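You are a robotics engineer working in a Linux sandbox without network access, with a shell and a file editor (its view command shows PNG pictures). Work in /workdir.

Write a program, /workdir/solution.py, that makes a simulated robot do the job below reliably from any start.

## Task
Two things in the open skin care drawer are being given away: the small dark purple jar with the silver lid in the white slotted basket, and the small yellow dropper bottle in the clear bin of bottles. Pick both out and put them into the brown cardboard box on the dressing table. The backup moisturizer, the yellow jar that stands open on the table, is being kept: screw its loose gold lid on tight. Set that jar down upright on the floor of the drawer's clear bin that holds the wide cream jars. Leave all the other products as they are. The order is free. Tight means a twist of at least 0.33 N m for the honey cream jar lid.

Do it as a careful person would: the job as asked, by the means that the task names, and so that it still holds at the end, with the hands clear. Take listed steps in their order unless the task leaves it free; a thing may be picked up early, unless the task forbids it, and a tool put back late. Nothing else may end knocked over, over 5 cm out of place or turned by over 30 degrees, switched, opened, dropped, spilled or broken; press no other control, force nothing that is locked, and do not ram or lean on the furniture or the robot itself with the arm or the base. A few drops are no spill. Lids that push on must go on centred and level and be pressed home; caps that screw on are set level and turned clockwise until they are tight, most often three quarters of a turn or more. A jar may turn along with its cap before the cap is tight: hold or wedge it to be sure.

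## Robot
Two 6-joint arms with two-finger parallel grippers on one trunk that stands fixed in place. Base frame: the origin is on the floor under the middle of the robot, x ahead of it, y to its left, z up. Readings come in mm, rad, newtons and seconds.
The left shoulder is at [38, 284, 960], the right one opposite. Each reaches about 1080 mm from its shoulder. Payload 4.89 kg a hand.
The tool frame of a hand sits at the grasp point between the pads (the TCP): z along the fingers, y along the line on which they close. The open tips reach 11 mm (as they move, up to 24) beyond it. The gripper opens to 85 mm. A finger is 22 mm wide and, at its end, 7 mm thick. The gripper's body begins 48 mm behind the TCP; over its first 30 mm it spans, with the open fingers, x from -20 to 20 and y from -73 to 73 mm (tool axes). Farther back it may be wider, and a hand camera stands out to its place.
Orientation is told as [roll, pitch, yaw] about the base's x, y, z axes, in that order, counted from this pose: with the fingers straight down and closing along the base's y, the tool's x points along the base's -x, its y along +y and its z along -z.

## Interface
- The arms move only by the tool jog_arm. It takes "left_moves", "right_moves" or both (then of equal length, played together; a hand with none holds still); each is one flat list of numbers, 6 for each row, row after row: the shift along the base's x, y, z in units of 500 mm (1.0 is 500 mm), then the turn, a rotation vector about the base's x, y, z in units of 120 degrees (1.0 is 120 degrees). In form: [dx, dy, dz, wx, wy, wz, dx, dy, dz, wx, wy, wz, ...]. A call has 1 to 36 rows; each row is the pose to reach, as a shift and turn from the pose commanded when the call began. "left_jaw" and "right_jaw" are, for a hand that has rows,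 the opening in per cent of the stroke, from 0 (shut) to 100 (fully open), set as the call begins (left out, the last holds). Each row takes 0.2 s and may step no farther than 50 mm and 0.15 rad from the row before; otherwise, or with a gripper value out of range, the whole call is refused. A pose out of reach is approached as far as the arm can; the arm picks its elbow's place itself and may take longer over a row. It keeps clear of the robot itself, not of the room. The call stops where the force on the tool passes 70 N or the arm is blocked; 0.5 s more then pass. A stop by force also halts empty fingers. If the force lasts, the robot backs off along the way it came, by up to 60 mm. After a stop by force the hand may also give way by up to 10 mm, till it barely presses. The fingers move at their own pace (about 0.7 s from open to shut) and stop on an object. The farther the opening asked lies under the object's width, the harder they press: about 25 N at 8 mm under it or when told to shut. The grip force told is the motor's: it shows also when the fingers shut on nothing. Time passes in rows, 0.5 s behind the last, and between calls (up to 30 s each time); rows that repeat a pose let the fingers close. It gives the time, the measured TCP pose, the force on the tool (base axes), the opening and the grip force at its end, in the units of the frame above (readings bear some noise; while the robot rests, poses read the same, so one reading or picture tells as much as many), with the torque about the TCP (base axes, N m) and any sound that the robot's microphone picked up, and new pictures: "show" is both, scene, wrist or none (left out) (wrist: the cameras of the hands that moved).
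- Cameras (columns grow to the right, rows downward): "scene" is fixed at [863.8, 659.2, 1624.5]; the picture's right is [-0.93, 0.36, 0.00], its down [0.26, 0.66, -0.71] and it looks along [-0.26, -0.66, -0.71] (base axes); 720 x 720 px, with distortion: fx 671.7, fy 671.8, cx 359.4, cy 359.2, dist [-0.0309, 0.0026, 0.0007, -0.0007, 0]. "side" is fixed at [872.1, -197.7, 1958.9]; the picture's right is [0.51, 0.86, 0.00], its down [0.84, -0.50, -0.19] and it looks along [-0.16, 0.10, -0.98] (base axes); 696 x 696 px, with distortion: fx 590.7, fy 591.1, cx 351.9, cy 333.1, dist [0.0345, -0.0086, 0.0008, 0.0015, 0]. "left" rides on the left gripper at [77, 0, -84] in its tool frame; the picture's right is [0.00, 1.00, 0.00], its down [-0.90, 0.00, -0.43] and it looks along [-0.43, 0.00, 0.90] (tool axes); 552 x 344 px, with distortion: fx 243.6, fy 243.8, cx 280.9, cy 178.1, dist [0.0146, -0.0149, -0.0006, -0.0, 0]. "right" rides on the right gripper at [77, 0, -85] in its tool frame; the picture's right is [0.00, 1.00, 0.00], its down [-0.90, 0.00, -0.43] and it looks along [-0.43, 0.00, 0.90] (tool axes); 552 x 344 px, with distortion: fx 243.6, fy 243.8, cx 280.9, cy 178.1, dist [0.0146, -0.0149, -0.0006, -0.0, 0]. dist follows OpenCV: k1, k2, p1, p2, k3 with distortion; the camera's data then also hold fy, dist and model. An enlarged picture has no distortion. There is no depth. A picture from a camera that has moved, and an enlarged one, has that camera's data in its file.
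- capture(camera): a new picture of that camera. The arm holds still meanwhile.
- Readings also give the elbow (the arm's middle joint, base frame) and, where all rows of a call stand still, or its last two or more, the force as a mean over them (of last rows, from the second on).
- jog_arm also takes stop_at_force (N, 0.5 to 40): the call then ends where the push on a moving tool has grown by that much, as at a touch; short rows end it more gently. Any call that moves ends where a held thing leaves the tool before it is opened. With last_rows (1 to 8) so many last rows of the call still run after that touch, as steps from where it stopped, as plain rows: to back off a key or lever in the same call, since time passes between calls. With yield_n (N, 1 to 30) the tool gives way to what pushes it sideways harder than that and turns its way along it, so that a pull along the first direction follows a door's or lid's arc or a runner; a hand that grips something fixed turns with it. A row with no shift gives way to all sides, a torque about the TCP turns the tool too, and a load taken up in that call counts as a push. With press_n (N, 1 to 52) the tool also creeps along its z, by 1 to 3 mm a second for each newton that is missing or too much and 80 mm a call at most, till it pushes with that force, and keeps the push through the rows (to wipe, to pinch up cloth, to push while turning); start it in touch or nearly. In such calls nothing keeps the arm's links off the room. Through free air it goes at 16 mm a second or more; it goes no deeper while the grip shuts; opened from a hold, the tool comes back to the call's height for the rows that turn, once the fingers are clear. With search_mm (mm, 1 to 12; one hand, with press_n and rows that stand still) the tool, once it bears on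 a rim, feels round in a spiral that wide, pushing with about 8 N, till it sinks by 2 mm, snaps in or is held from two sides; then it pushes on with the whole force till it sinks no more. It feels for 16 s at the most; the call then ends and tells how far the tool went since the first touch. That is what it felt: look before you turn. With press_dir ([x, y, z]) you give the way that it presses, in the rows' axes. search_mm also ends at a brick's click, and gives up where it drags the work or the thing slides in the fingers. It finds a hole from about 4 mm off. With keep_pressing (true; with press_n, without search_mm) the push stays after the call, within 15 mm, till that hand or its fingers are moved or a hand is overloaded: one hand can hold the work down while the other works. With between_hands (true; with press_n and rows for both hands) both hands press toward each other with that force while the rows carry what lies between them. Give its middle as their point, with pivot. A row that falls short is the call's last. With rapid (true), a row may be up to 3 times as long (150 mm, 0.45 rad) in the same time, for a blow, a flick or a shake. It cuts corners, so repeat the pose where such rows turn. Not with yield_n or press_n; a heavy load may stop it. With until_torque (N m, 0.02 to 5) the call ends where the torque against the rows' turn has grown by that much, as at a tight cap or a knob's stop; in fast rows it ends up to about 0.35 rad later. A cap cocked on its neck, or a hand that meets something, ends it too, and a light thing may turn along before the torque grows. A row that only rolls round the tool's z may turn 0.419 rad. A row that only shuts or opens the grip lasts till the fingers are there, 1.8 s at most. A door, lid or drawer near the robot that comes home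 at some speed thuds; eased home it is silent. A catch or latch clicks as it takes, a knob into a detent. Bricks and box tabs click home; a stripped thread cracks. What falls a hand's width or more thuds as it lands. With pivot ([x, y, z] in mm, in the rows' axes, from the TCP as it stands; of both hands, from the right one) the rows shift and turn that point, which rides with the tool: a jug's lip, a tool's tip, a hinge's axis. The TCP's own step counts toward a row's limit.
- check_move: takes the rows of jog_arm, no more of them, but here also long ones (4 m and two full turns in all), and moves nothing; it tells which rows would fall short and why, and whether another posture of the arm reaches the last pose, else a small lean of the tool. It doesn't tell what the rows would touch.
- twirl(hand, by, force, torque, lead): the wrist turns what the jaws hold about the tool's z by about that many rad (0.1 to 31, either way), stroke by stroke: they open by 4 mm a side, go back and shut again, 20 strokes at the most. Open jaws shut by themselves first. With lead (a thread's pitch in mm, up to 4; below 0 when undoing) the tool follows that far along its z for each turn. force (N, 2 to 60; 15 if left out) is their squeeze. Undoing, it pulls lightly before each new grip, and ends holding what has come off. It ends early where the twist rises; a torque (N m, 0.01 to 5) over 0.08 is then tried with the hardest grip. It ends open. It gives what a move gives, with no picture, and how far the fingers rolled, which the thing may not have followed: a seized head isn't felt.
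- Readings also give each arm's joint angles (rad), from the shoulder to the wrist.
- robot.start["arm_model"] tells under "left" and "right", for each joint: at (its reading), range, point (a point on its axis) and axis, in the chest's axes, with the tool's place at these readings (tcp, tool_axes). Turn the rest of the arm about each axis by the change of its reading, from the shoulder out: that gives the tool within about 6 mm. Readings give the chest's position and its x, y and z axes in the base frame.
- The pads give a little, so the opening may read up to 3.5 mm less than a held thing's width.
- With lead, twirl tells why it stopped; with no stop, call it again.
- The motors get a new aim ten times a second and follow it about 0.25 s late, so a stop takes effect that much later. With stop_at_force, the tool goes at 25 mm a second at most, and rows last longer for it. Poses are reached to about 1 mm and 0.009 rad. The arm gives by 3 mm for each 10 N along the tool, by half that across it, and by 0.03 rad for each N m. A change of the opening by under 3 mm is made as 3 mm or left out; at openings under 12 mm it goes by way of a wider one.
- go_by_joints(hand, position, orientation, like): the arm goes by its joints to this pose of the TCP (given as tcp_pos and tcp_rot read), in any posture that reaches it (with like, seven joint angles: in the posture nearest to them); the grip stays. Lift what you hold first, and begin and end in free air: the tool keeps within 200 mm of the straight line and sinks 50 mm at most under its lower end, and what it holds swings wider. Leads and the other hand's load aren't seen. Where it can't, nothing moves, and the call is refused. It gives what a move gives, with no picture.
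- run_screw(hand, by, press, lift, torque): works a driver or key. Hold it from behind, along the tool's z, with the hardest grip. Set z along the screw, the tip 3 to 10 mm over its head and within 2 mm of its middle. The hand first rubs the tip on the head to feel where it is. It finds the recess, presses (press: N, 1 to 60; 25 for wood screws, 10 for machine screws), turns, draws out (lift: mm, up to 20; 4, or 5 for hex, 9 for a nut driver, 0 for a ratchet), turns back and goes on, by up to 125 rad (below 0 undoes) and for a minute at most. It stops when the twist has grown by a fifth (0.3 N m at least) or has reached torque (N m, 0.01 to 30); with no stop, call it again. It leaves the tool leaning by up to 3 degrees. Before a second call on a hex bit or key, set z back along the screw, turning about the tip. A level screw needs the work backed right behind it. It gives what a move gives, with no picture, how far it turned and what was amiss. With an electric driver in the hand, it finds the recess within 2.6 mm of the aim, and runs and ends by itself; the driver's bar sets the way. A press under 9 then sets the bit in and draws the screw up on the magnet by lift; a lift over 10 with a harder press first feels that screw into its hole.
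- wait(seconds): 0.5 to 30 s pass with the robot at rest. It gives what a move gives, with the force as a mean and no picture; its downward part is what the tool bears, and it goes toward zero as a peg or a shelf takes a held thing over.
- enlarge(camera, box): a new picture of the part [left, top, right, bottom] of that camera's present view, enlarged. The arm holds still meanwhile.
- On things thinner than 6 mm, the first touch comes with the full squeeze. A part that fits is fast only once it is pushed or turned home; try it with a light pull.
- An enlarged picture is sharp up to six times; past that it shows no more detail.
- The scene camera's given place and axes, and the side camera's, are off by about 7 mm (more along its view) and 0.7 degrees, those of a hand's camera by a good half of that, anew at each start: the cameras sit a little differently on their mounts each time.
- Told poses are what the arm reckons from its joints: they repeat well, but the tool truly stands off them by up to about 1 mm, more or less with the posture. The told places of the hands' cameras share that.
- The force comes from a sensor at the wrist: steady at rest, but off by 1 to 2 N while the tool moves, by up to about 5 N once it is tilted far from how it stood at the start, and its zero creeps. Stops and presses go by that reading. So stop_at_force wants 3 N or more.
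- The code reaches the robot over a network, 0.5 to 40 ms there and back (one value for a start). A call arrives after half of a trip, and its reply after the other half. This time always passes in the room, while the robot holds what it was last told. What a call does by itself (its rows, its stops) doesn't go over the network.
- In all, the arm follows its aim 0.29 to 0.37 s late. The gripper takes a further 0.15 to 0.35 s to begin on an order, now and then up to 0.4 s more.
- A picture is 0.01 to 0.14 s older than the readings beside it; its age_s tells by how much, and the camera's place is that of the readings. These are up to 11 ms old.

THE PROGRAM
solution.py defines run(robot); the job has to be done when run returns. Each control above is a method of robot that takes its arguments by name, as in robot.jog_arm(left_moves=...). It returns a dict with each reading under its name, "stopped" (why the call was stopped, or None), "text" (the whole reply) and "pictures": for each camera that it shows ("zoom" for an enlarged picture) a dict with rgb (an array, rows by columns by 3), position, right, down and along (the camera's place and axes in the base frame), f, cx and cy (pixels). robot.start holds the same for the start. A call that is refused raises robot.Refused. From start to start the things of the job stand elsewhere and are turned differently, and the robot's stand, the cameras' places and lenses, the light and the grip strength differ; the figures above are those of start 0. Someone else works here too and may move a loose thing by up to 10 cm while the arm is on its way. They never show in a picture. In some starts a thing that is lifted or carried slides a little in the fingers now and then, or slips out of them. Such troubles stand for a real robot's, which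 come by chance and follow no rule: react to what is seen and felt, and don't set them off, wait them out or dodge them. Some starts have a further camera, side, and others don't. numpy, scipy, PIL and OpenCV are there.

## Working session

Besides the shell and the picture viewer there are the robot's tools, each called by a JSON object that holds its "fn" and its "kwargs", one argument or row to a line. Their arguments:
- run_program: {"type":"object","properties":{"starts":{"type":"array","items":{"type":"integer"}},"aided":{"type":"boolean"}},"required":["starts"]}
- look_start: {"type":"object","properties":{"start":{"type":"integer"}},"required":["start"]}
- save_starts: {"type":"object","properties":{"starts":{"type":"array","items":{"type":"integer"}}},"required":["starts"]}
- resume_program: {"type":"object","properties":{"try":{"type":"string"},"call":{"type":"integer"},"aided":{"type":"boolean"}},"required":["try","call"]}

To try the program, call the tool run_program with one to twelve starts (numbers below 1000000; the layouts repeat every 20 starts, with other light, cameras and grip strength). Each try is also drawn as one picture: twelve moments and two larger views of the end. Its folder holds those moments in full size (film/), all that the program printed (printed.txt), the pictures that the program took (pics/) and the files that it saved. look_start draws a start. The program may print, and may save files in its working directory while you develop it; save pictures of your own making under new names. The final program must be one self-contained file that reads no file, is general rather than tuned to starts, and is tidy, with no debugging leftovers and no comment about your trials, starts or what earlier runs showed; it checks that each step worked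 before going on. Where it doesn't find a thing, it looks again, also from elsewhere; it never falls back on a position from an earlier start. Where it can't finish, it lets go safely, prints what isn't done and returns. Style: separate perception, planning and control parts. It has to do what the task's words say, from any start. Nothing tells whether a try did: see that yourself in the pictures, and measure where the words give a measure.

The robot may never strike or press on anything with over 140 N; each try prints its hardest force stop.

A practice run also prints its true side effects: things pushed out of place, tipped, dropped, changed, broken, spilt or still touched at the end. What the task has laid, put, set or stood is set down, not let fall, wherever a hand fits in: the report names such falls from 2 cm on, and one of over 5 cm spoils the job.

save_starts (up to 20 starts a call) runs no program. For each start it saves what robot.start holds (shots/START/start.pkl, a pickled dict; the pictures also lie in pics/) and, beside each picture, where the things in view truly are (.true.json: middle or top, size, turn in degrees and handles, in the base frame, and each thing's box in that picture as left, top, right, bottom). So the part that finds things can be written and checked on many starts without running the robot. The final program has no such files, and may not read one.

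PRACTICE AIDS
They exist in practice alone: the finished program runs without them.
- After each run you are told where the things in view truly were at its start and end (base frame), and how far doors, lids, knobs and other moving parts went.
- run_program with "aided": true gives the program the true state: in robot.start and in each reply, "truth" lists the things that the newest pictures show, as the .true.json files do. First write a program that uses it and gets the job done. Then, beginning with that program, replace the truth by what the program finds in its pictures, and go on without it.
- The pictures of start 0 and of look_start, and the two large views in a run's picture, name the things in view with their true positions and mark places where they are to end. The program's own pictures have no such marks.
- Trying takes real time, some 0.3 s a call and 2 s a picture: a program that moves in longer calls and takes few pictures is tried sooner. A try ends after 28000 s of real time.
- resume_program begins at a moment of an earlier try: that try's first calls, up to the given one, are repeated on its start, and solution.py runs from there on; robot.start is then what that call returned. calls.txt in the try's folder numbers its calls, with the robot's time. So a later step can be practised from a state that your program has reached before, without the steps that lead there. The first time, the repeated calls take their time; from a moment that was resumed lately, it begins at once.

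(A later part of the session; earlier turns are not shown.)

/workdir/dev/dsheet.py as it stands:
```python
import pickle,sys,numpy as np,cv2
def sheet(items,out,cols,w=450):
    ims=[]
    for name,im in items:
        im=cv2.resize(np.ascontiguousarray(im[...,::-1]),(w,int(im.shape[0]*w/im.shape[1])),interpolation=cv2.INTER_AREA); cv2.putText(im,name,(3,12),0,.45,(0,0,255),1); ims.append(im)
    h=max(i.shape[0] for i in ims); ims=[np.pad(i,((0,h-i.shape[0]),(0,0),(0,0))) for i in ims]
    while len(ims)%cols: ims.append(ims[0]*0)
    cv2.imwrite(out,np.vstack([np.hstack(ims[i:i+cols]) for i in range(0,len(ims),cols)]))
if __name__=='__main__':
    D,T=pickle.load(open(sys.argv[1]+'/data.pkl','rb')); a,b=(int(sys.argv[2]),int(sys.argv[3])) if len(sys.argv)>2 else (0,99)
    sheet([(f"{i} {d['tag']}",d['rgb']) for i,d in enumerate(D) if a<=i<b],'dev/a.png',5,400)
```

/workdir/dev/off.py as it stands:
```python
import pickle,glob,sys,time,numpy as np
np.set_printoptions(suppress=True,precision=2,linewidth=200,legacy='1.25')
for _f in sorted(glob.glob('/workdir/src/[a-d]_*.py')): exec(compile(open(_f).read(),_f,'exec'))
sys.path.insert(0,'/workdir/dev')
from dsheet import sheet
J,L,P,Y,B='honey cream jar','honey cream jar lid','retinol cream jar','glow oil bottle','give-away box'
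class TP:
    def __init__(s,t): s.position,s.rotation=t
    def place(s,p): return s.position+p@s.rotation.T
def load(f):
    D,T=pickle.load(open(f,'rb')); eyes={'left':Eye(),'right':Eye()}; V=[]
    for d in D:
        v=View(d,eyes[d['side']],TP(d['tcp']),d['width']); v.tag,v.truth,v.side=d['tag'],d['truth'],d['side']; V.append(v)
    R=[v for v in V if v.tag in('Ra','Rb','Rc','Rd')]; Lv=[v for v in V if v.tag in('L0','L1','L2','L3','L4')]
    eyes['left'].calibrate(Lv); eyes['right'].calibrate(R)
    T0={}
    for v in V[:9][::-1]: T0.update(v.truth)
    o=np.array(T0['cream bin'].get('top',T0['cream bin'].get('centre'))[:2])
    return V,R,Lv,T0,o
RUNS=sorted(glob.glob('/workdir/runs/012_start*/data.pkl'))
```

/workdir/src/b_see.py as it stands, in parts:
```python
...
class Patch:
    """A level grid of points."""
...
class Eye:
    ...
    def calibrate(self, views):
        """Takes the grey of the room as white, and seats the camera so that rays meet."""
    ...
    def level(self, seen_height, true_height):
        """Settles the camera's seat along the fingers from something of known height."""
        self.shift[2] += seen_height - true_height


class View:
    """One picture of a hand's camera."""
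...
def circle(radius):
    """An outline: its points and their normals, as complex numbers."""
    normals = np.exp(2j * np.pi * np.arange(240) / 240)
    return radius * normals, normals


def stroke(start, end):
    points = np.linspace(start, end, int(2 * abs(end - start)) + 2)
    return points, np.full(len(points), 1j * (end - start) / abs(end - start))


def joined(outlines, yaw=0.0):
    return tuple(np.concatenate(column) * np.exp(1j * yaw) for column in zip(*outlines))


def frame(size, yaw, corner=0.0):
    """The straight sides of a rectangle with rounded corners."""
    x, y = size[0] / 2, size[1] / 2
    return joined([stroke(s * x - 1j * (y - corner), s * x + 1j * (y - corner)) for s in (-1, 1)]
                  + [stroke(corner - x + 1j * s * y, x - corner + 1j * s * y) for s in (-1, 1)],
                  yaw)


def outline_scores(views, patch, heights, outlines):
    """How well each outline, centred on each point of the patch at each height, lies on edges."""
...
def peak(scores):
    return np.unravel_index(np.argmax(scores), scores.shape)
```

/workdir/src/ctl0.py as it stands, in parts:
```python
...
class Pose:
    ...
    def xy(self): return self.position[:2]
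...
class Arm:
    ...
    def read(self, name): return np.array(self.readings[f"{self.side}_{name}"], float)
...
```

View /workdir/dev/a.png

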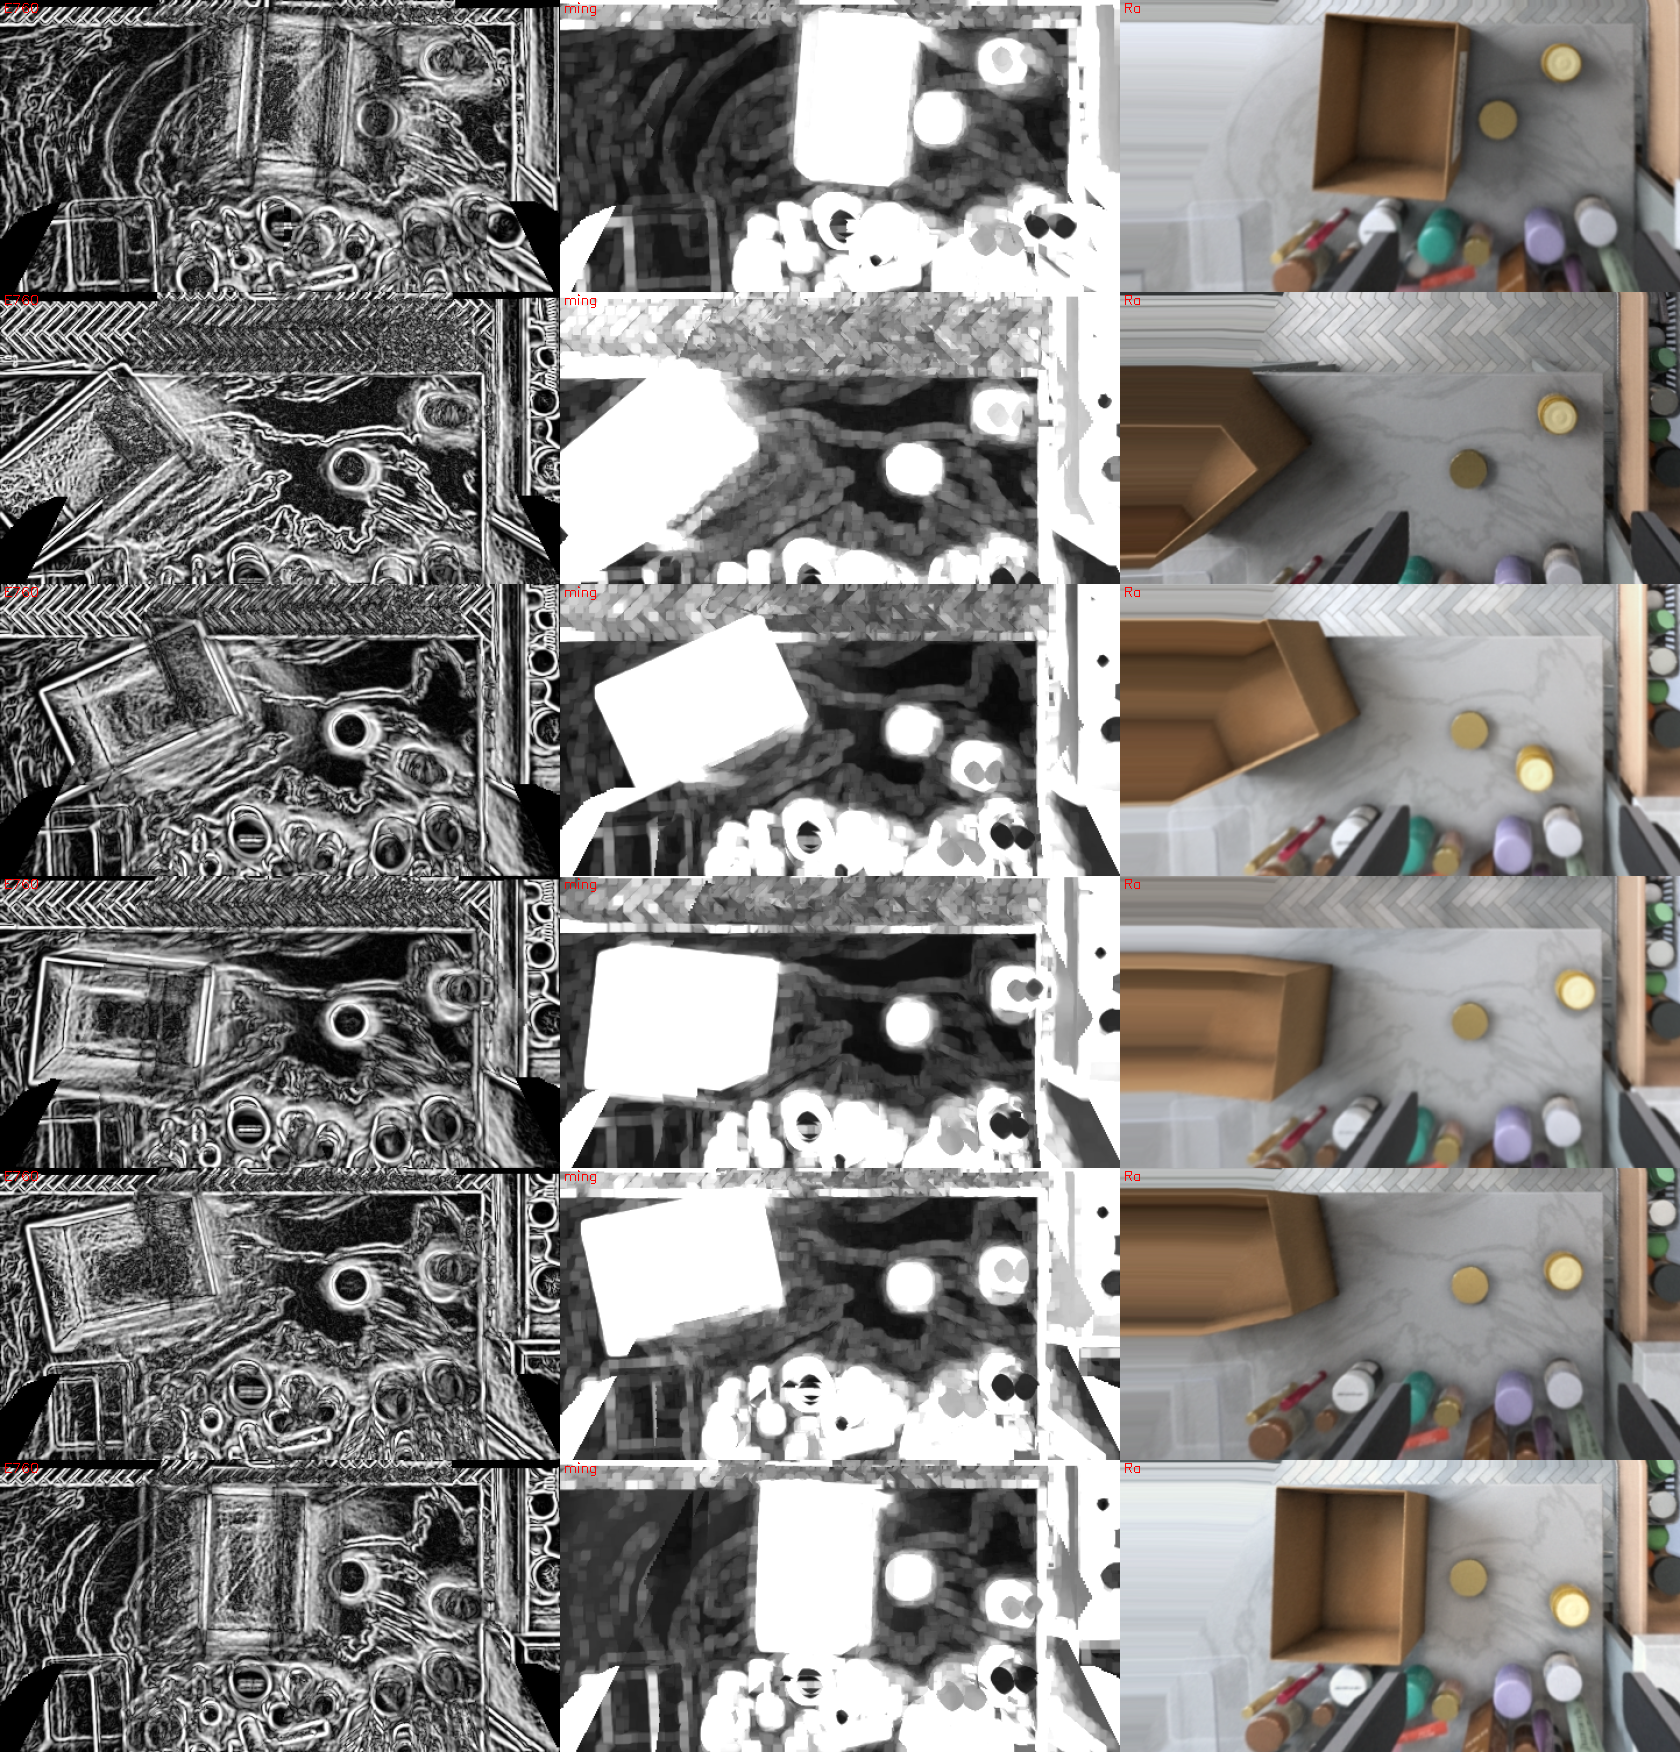

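```bash
cd /workdir; cat > dev/t9.py <<'EOF'
exec(open('dev/off.py').read())
acc={}
for f in RUNS:
    V,R,Lv,T,o=load(f); out=[]
    def add(k,S,a,b): acc.setdefault(k,[]).append((S,a,b))
    g=np.arange(-10,6,.5); zs=np.arange(768,798,1.)
    S=outline_scores(Lv,Patch(o,1,1.),zs,[frame((148+2*d,223+2*d),0,14) for d in g])[:,:,1,1]
    S2=outline_scores(Lv,Patch(o,1,1.),zs,[joined([frame((148+2*d,223+2*d),0,14) for d in (0,-3)])])[:,0,1,1]
    z=zs[S2.argmax()]; Lv[0].eye.level(z,783); out+=['bin z',z,S2.max()]
    S=outline_scores(Lv,Patch(o,1,1.),zs,[frame((148+2*d,223+2*d),0,14) for d in g])[:,:,1,1]; add('bin',S,zs,g)
    zs=np.arange(835,865,1.); b=T[B]
    S=outline_scores(R,Patch(b['centre'][:2],2,1.),zs,[frame((240+2*d,180+2*d),np.radians(b['yaw'])) for d in g]).max((2,3)); add('box',S,zs,g)
    out+=['box',zs[peak(S)[0]],g[peak(S)[1]],S.max()]
    zs=np.arange(770,915,2.)
    p=Patch(o+[100,-33],(0.1,200),1.); S=outline_scores(Lv,p,zs,[stroke(-130,130)])[:,0,1]; add('along x',S,zs,p.xy[0,:,1]-o[1])
    p=Patch(o+[100,-33],(250,0.1),1.); S=outline_scores(Lv,p,zs,[stroke(-130j,130j)])[:,0,:,1]; add('along y',S,zs,p.xy[:,0,0]-o[0])
    p=Patch((700,-230),(200,0.1),1.); S=outline_scores(R,p,[760],[stroke(-280j,280j)])[0,0,:,1]; x=p.xy[:,0,0]-o[0]
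    pk=np.flatnonzero(S==ndimage.maximum_filter(S,15)); pk=pk[np.argsort(-S[pk])][:3]; out+=['edge',[(x[k],round(float(S[k]),2)) for k in pk]]
    print(f[-11:-9],*[round(float(a),2) if isinstance(a,(float,np.floating)) else a for a in out])
ims=[]
for k,a in acc.items():
    S=np.mean([x[0] for x in a],0); zs,g=a[0][1:]
    pk=np.argwhere((S==ndimage.maximum_filter(S,(9,3)))&(S>.33)); print(k,[(g[j],zs[i],round(float(S[i,j]),2)) for i,j in pk])
    ims.append((k,np.dstack([cv2.resize(np.clip(S[::-1]*350,0,255).astype(np.uint8),(900,400),interpolation=0)]*3)))
sheet(ims,'dev/a.png',2,900)
EOF
time python3 dev/t9.py
```

```text
32 bin z 790.0 0.52 box 854.0 -1.5 0.78 edge [(103.0, 0.37), (377.0, 0.17), (359.0, 0.14)]
33 bin z 783.0 0.59 box 850.0 -1.5 0.59 edge [(105.0, 0.44), (208.0, 0.16), (-42.0, 0.13)]
34 bin z 788.0 0.53 box 843.0 -1.5 0.68 edge [(102.0, 0.4), (290.0, 0.2), (15.0, 0.1)]
35 bin z 789.0 0.48 box 838.0 -1.5 0.65 edge [(102.0, 0.46), (160.0, 0.16), (149.0, 0.14)]
36 bin z 786.0 0.5 box 841.0 -1.0 0.7 edge [(103.0, 0.49), (290.0, 0.16), (207.0, 0.13)]
37 bin z 792.0 0.51 box 847.0 -1.5 0.79 edge [(103.0, 0.41), (364.0, 0.16), (382.0, 0.15)]
38 bin z 796.0 0.49 box 847.0 -1.5 0.74 edge [(103.0, 0.42), (206.0, 0.1), (16.0, 0.1)]
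39 bin z 791.0 0.47 box 843.0 -1.5 0.73 edge [(102.0, 0.5), (132.0, 0.22), (205.0, 0.15)]
40 bin z 791.0 0.52 box 844.0 -2.5 0.58 edge [(103.0, 0.63), (149.0, 0.18), (-40.0, 0.14)]
41 bin z 787.0 0.52 box 845.0 -1.5 0.7 edge [(103.0, 0.43), (206.0, 0.14), (6.0, 0.13)]
bin [(5.5, 772.0, 0.54), (1.0, 773.0, 0.5), (-1.0, 778.0, 0.57), (1.0, 781.0, 0.55), (2.5, 791.0, 0.41), (1.0, 796.0, 0.41), (-6.0, 797.0, 0.51)]
box [(-6.5, 836.0, 0.38), (-2.0, 846.0, 0.6)]
along x [(-225.0, 770.0, 0.34), (-118.0, 770.0, 0.48), (-111.0, 772.0, 0.49), (113.0, 778.0, 0.57), (119.0, 782.0, 0.36), (139.0, 782.0, 0.55), (-184.0, 784.0, 0.51), (129.0, 786.0, 0.59), (135.0, 788.0, 0.57), (-204.0, 790.0, 0.57), (-107.0, 794.0, 0.44), (126.0, 806.0, 0.64), (-187.0, 808.0, 0.67), (-170.0, 808.0, 0.43), (118.0, 808.0, 0.66), (111.0, 818.0, 0.55), (-171.0, 822.0, 0.45), (-176.0, 828.0, 0.59), (105.0, 832.0, 0.57), (-165.0, 834.0, 0.47), (-161.0, 840.0, 0.46), (95.0, 846.0, 0.45), (87.0, 854.0, 0.4), (-175.0, 856.0, 0.35), (-156.0, 864.0, 0.37), (-162.0, 868.0, 0.46), (-159.0, 874.0, 0.48), (-154.0, 886.0, 0.4)]
along y [(-111.0, 770.0, 0.51), (-84.0, 770.0, 0.35), (75.0, 770.0, 0.42), (316.0, 770.0, 0.4), (329.0, 770.0, 0.34), (-139.0, 772.0, 0.61), (302.0, 772.0, 0.34), (314.0, 772.0, 0.4), (327.0, 772.0, 0.34), (73.0, 776.0, 0.46), (299.0, 776.0, 0.35), (311.0, 776.0, 0.4), (324.0, 776.0, 0.34), (-107.0, 778.0, 0.54), (80.0, 778.0, 0.56), (230.0, 778.0, 0.49), (297.0, 778.0, 0.36), (-76.0, 780.0, 0.73), (295.0, 780.0, 0.35), (308.0, 780.0, 0.4), (-133.0, 782.0, 0.6), (227.0, 782.0, 0.46), (-111.0, 784.0, 0.57), (-103.0, 784.0, 0.64), (292.0, 784.0, 0.34), (-95.0, 786.0, 0.57), (304.0, 786.0, 0.4), (-150.0, 788.0, 0.56), (-129.0, 788.0, 0.59), (-108.0, 788.0, 0.58), (77.0, 790.0, 0.45), (301.0, 790.0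, 0.4), (-147.0, 792.0, 0.52), (-105.0, 792.0, 0.57), (-92.0, 792.0, 0.59), (75.0, 794.0, 0.45), (287.0, 794.0, 0.33), (299.0, 794.0, 0.4), (-76.0, 796.0, 0.33), (285.0, 796.0, 0.34), (-143.0, 798.0, 0.46), (-123.0, 798.0, 0.59), (-100.0, 798.0, 0.63), (67.0, 798.0, 0.37), (296.0, 798.0, 0.4), (282.0, 800.0, 0.34), (294.0, 800.0, 0.4), (280.0, 802.0, 0.34), (350.0, 802.0, 0.77), (-86.0, 804.0, 0.57), (-72.0, 804.0, 0.36), (-65.0, 804.0, 0.46), (291.0, 804.0, 0.4), (348.0, 804.0, 0.76), (-138.0, 806.0, 0.46), (-118.0, 806.0, 0.59), (-92.0, 806.0, 0.7), (346.0, 806.0, 0.76), (288.0, 808.0, 0.4), (344.0, 808.0, 0.75), (-135.0, 810.0, 0.47), (-82.0, 810.0, 0.59), (342.0, 810.0, 0.74), (-88.0, 812.0, 0.63), (285.0, 812.0, 0.39), (340.0, 812.0, 0.71), (-131.0, 816.0, 0.47), (-112.0, 816.0, 0.55), (282.0, 816.0, 0.39), (-92.0, 818.0, 0.7), (-59.0, 818.0, 0.39), (279.0, 820.0, 0.39), (-127.0, 822.0, 0.48), (-89.0, 822.0, 0.63), (67.0, 822.0, 0.34), (276.0, 824.0, 0.39), (330.0, 824.0, 0.57), (-124.0, 826.0, 0.47), (-85.0, 828.0, 0.61), (337.0, 828.0, 0.52), (-79.0, 830.0, 0.65), (-73.0, 830.0, 0.62), (-54.0, 830.0, 0.38), (325.0, 830.0, 0.62), (323.0, 832.0, 0.64), (334.0, 832.0, 0.54), (-119.0, 834.0, 0.49), (-70.0, 834.0, 0.6), (321.0, 834.0, 0.66), (332.0, 834.0, 0.56), (-100.0, 836.0, 0.58), (267.0, 836.0, 0.36), (319.0, 836.0, 0.66), (330.0, 836.0, 0.59), (317.0, 838.0, 0.66), (328.0, 838.0, 0.61), (-115.0, 840.0, 0.56), (-73.0, 840.0, 0.63), (315.0, 840.0, 0.64), (326.0, 840.0, 0.64), (313.0, 842.0, 0.62), (324.0, 842.0, 0.68), (-112.0, 844.0, 0.62), (262.0, 844.0, 0.34), (311.0, 844.0, 0.58), (322.0, 844.0, 0.71), (-110.0, 846.0, 0.62), (-93.0, 846.0, 0.8), (309.0, 846.0, 0.55), (320.0, 846.0, 0.74), (350.0, 846.0, 0.48), (-63.0, 848.0, 0.5), (259.0, 848.0, 0.34), (318.0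, 848.0, 0.76), (348.0, 848.0, 0.49), (316.0, 850.0, 0.77), (345.0, 850.0, 0.49), (-61.0, 852.0, 0.5), (314.0, 852.0, 0.77), (343.0, 852.0, 0.5), (-88.0, 854.0, 0.66), (312.0, 854.0, 0.77), (341.0, 854.0, 0.52), (310.0, 856.0, 0.75), (339.0, 856.0, 0.53), (308.0, 858.0, 0.73), (337.0, 858.0, 0.54), (306.0, 860.0, 0.7), (335.0, 860.0, 0.55), (304.0, 862.0, 0.67), (332.0, 862.0, 0.57), (-98.0, 864.0, 0.38), (302.0, 864.0, 0.64), (330.0, 864.0, 0.59), (-81.0, 866.0, 0.57), (300.0, 866.0, 0.61), (328.0, 866.0, 0.6), (298.0, 868.0, 0.59), (326.0, 868.0, 0.62), (296.0, 870.0, 0.57), (324.0, 870.0, 0.63), (286.0, 872.0, 0.56), (322.0, 872.0, 0.63), (-91.0, 874.0, 0.49), (-76.0, 874.0, 0.56), (284.0, 874.0, 0.59), (293.0, 874.0, 0.56), (319.0, 874.0, 0.63), (282.0, 876.0, 0.62), (291.0, 876.0, 0.56), (317.0, 876.0, 0.65), (280.0, 878.0, 0.63), (289.0, 878.0, 0.55), (315.0, 878.0, 0.65), (278.0, 880.0, 0.63), (313.0, 880.0, 0.65), (-57.0, 882.0, 0.45), (276.0, 882.0, 0.63), (311.0, 882.0, 0.63), (-70.0, 884.0, 0.6), (274.0, 884.0, 0.61), (308.0, 884.0, 0.62), (-83.0, 886.0, 0.47), (-54.0, 886.0, 0.47), (272.0, 886.0, 0.58), (306.0, 886.0, 0.61), (350.0, 886.0, 0.39), (-67.0, 888.0, 0.62), (304.0, 888.0, 0.59), (-80.0, 890.0, 0.43), (302.0, 890.0, 0.58), (267.0, 892.0, 0.52), (300.0, 892.0, 0.57), (346.0, 892.0, 0.38), (265.0, 894.0, 0.51), (298.0, 894.0, 0.55), (343.0, 894.0, 0.37), (-76.0, 896.0, 0.38), (263.0, 896.0, 0.49), (295.0, 896.0, 0.56), (341.0, 896.0, 0.36), (293.0, 898.0, 0.56), (338.0, 898.0, 0.36), (-73.0, 900.0, 0.37), (291.0, 900.0, 0.54), (336.0, 900.0, 0.35), (289.0, 902.0, 0.52), (333.0, 902.0, 0.35), (286.0, 904.0, 0.5), (331.0, 904.0, 0.34), (262.0, 906.0, 0.48), (284.0, 906.0, 0.5), (328.0, 906.0, 0.34), (-68.0, 908.0, 0.35), (252.0, 908.0, 0.4), (260.0, 908.0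, 0.48), (282.0, 908.0, 0.48), (258.0, 910.0, 0.47), (280.0, 910.0, 0.46), (-65.0, 912.0, 0.34), (-52.0, 912.0, 0.34), (249.0, 912.0, 0.41), (256.0, 912.0, 0.47), (278.0, 912.0, 0.44), (247.0, 914.0, 0.41), (254.0, 914.0, 0.47)]
real	2m19.765s
user	2m28.834s
sys	0m3.307s
```

View /workdir/dev/a.png

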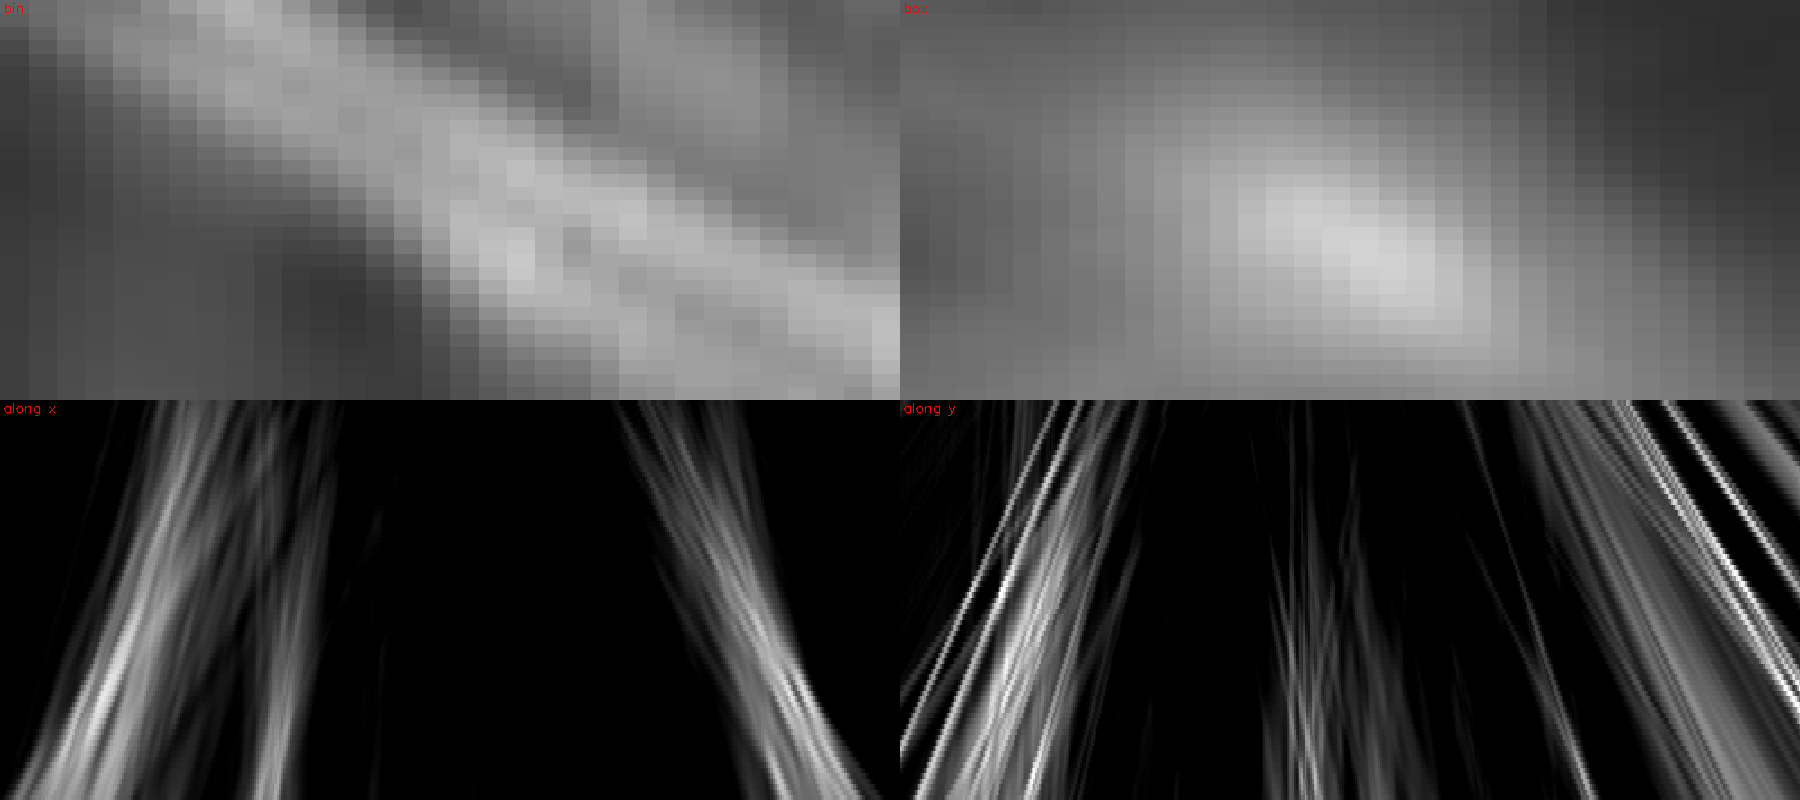

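```bash
cd /workdir; cat > dev/t10.py <<'EOF'
exec(open('dev/off.py').read())
for s in range(20,30):
    D,T=pickle.load(open(f'runs/010_start{s}/data.pkl','rb')); o=np.array(T['cream bin']['top'][:2]); out=[]
    e=Eye(); V=[View(D[k],e,TP(D[k]['tcp']),85) for k in('L0','L1','L2','L3','B1')]; e.calibrate(V)
    for c,r,z in(([-41,-75],29,798),([103,-52],11.5,821),([163,7],15.5,830),([32,21],29.5,779)):
        p=Patch(o+c,4,.5); zs=np.arange(z-12,z+12,1.); S=outline_scores(V,p,zs,[circle(r+d) for d in(-1,-.5,0,.5,1)]); h,k,i,j=peak(S); out.append(np.r_[p.xy[i,j]-o-c,zs[h]-z])
    e2=Eye(); V=[View(D[k],e2,TP(D[k]['tcp']),85) for k in('R0','R1','R2','R3','R4')]; e2.calibrate(V); V+=[View(D[k],e2,TP(D[k]['tcp']),85) for k in('J1','J2') if k in D]
    c=np.array(T[J]['centre'][:2]); p=Patch(c,4,.5); zs=np.arange(780,810,1.); S=outline_scores(V,p,zs,[circle(25+d) for d in(-1,-.5,0,.5,1)]); h,k,i,j=peak(S)
    print(s,'tz %.1f'%e.shift[2],*out,'| tz %.1f'%e2.shift[2],np.r_[p.xy[i,j]-c,zs[h]])
EOF
time python3 dev/t10.py
```

```text
20 tz -7.0 [ 0.5  0.  -1. ] [0. 0. 0.] [ 0.5  0.  -1. ] [ 1.  -0.5 -3. ] | tz 3.8 [  0.5   1.  800. ]
21 tz -1.1 [ 1.  0. -3.] [ 0.5  1.  -2. ] [ 0.  1. -1.] [ 0.5 -0.5 -3. ] | tz 2.3 [  0.    0.5 796. ]
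22 tz -2.6 [ 0. -1.  0.] [ 0.  -0.5  1. ] [-0.5 -1.   3. ] [ 0.  -1.5 -2. ] | tz -1.6 [  1.    0.5 797. ]
23 tz -2.5 [ 0.5 -0.5  1. ] [ 0.  -0.5  2. ] [ 0.  -1.5  2. ] [ 1. -1.  2.] | tz 1.7 [ -0.5   1.5 800. ]
24 tz -5.2 [ 0.5 -1.   1. ] [-0.5 -0.5  2. ] [-1.  -1.5  4. ] [ 0.  -0.5 -1. ] | tz -0.3 [  0.5   0.  800. ]
25 tz -0.2 [-0.5  0.   1. ] [-1.   0.5  1. ] [-1.   0.5  0. ] [-1.  0. -1.] | tz -3.9 [ -0.5  -0.5 798. ]
26 tz 7.3 [ 1.5 -0.5  1. ] [ 1. -1.  0.] [ 1. -2.  3.] [ 1.5 -2.   0. ] | tz 0.3 [  0.5   1.5 798. ]
27 tz -4.3 [ 1. -1.  0.] [0. 0. 4.] [-0.5 -1.   3. ] [ 0.5 -0.5  0. ] | tz 0.5 [  1.   0. 798.]
28 tz 5.8 [ 0.  -0.5  0. ] [ 0.  -0.5 -1. ] [ 0.5 -1.  -1. ] [ 0.5 -0.5 -1. ] | tz 2.4 [  2.  -1. 787.]
29 tz -5.9 [ 0.  -0.5  1. ] [-1.  -0.5  2. ] [-1.5 -1.5  2. ] [ 0.  -1.5  0. ] | tz 11.3 [  0.   0. 798.]
real	0m20.864s
user	0m25.474s
sys	0m0.555s
```

```bash
cd /workdir; for s in 32 34 35 36 37 38 39 40 41; do echo "== $s $(grep -E 'sank|tight \[' runs/012_start$s/log.txt | tr '\n' ' ' | cut -c1-110)"; grep until_torque runs/012_start$s/log.txt | sed -E 's/.*\} //; s/stopped in row ([0-9]+).*/STOP \1/' | cut -c1-130; done; grep -h SHORT runs/012*/log.txt | sort | uniq -c | head; grep -h "touch" runs/012*/log.txt | awk '{print $(NF>8?0:0)}' | cut -c1-48 | awk '{printf "%s; ", $0}' | sed 's/honey cream //g; s/  touch//g; s/stopped[^;]*//g' | cut -c1-2500
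```

```text
== 32    sank 2.7999999999999545 None    tight [674.0, 55.0, 797.0] 166.0 
[675.3  55.  811. ] -2.218 [ 0.007 -0.005] w 61.6 g 28.8 F [-1.1 -1.4  6.7] T [0.04 0.01 0.07] None []
[675.2  54.  812.2] -0.325 [ 0.001 -0.003] w 61.9 g 29.5 F [ 3.  -2.6  0. ] T [-0.23 -0.04  0.36] None []
[674.5  55.  813.9] 0.721 [-0.002 -0.005] w 61.9 g 29.1 F [ 0.4  0.2 -0.3] T [-0.06 -0.05 -0.09] STOP 5
== 34    sank 2.5 None    tight [725.0, 5.0, 797.0] 224.0 
[725.5   5.  811.6] -2.309 [-0.004  0.001] w 62.0 g 20.4 F [-1.1 -1.2  6.3] T [0.04 0.06 0.07] None []
[725.5   5.1 811.8] -0.323 [0.001 0.002] w 62.0 g 20.3 F [-2.5 -0.5 -1.5] T [ 0.04 -0.07  0.47] None []
[725.    5.1 811.8] 0.735 [-0.001  0.002] w 61.6 g 19.3 F [ 0.3  0.2 -0.7] T [ 0.03  0.09 -0.12] STOP 5
== 35    sank 2.1000000000000227 None    tight [725.0, 5.0, 797.0] 301.0 
[724.8   5.1 812. ] -2.302 [-0.003 -0.003] w 62.1 g 39.7 F [-2.6  0.2  5.7] T [-0.13 -0.12  0.08] None []
[725.1   4.8 812. ] -0.299 [-0.004 -0.001] w 62.1 g 39.3 F [-0.3 -0.5 -0.7] T [-0.04 -0.06 -0.11] STOP 31
== 36    sank 2.3999999999999773 None    tight [675.0, 4.0, 797.0] 6.0 
[675.6   4.6 812.2] -2.279 [-0.002  0.001] w 62.0 g 37.4 F [ 0.3 -1.9  6.1] T [-0.04  0.01  0.05] None []
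[674.8   3.7 812.1] -0.323 [0.001 0.003] w 62.0 g 37.3 F [-3.8  1.5  1. ] T [-0.02  0.04  0.44] None []
[675.3   4.8 812.3] 0.791 [0.004 0.001] w 62.0 g 37.6 F [-0.6  0.  -0.4] T [ 0.05 -0.04 -0.09] STOP 3
== 37    sank 2.5 None    tight [676.0, 5.0, 797.0] 60.0 
[674.9   5.5 812.1] -2.276 [-0.005  0.   ] w 61.9 g 36.7 F [1.6 1.  6. ] T [-0.04  0.16  0.08] None []
[676.    6.1 811.8] -0.337 [-0.003 -0.002] w 61.9 g 36.8 F [ 2.4 -4.1  0.1] T [ 0.01 -0.07  0.18] None []
[675.5   5.4 814.8] 0.593 [-0.002 -0.001] w 61.9 g 36.9 F [1.1 0.1 0.5] T [ 0.   -0.03 -0.11] STOP 8
== 38    sank 7.399999999999977 None    tight [726.0, -45.0, 797.0] 138.0 
[725.4 -45.2 812.9] -2.372 [ 0.004 -0.001] w 62.0 g 39.9 F [ 0.1 -1.7  5.5] T [-0.02  0.12  0.06] None []
[724.3 -44.9 811.6] -0.332 [ 0.004 -0.001] w 61.6 g 39.5 F [-1.3  4.9  0.1] T [-0.02  0.05  0.06] None []
[723.6 -44.5 812.8] -0.03 [0.001 0.003] w 62.0 g 39.6 F [-0.7  1.   0.2] T [ 0.05  0.04 -0.08] STOP 24
== 39    sank 2.7999999999999545 None    tight [725.0, 6.0, 797.0] 86.0 
[725.4   5.1 811.6] -2.301 [ 0.002 -0.006] w 62.0 g 20.8 F [2.7 1.1 5.8] T [-0.07  0.07  0.04] None []
[724.9   6.4 812.2] -0.327 [0.004 0.003] w 62.0 g 20.7 F [-1.   3.1  0.2] T [ 0.07 -0.02  0.37] None []
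[724.8   5.9 811.9] 0.634 [0.002 0.001] w 61.6 g 20.3 F [-0.6  1.1  0.1] T [ 0.03 -0.05 -0.47] STOP 8
== 40    sank 2.5 None    tight [774.0, -45.0, 797.0] 98.0 
[775.4 -45.2 810.4] -2.388 [-0.  0.] w 61.4 g 25.8 F [-0.8 -1.2  6.1] T [0.01 0.11 0.06] None []
[773.5 -44.8 812.5] -0.33 [ 0.001 -0.003] w 61.4 g 26.1 F [-0.5  1.9  3.4] T [0.26 0.02 0.23] None []
[774.  -44.6 812.1] 0.638 [ 0.001 -0.002] w 61.4 g 26.3 F [-0.2  0.3  0.3] T [ 0.02 -0.02 -0.03] STOP 7
== 41    sank 2.6000000000000227 None    tight [726.0, 55.0, 797.0] 137.0 
[725.6  55.1 811.8] -2.248 [-0.003 -0.003] w 62.0 g 32.9 F [-0.9 -0.5  7.8] T [-0.05  0.13  0.07] None []
[725.8  55.2 812.8] -0.323 [-0.004  0.001] w 62.0 g 32.4 F [0.  0.8 4.2] T [0.06 0.03 0.45] None []
[726.4  55.  812.2] 0.728 [0.001 0.001] w 61.6 g 31.6 F [-0.2  0.9  1. ] T [-0.05  0.   -0.06] STOP 5
      1    SHORT 3.3 0.0
      3    SHORT 3.4 0.0
      1    SHORT 3.7 0.0
      1    SHORT 3.7 0.01
      1    SHORT 3.8 0.0
      1    SHORT 3.9 0.0
      1    SHORT 7.4 0.0
  jar 0.3790849151631619 stop;   jar lid -1.2000000000000455;   jar 2.0790849151630937 stop;   retinol cream jar 0.08868462719021863 s;   retinol cream jar -0.011315372809804103;   glow oil bottle -0.9188497738396109 sto;   jar 0.07908491516309368 sto;   jar lid -0.8999999999999773;   jar -0.1209150848368381 sto;   retinol cream jar -0.5113153728098041 s;   jar -0.020915084836929054 s;   jar lid -0.8999999999999773;   jar 0.27908491516313916 sto;   retinol cream jar -0.5113153728098041 s;   retinol cream jar 0.38868462719017316 s;   glow oil bottle -0.8188497738395881 sto;   glow oil bottle 0.08115022616050283 sto;   jar -0.020915084836929054 s;   jar lid -0.3999999999999772;   jar -1.020915084836929 stop;   retinol cream jar -0.11131537280982684 ;   retinol cream jar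 0.5886846271902186 st;   glow oil bottle 0.08115022616038914 sto;   glow oil bottle -0.018849773839519912 s;   jar 0.5790849151630937 stop;   jar lid -0.3999999999999772;   jar -0.6209150848368381 sto;   retinol cream jar -0.011315372809804103;   retinol cream jar -0.21131537280984958 ;   glow oil bottle 0.2811502261604346 stop;   glow oil bottle -0.6188497738395426 sto;   jar 0.6790849151631164 stop;   jar lid 5.2999999999999545 ;   jar -0.020915084836929054 s;   retinol cream jar 0.08868462719021863 s;   retinol cream jar -0.011315372809804103;   glow oil bottle -0.41884977383961086 st;   glow oil bottle 0.38115022616045735 sto;   jar 0.5790849151630937 stop;   jar lid -0.6000000000000227;   jar -0.520915084836929 stop;   retinol cream jar -0.011315372809804103;   retinol cream jar -0.11131537280982684 ;   glow oil bottle -1.3188497738395881 sto;   glow oil bottle -0.018849773839519912 s;   jar 1.979084915163071 stopp;   jar lid -2.1000000000000227;   jar 2.0790849151630937 stop;   retinol cream jar -0.7113153728098496 s;   jar 0.17908491516311642 sto;   jar lid -0.6000000000000227;   jar -0.7209150848368608 sto;   retinol cream jar -0.21131537280984958 ;   retinol cream jar -0.011315372809804103;   glow oil bottle 0.18115022616041188 sto;   glow oil bottle 0.18115022616052556 sto; 
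```

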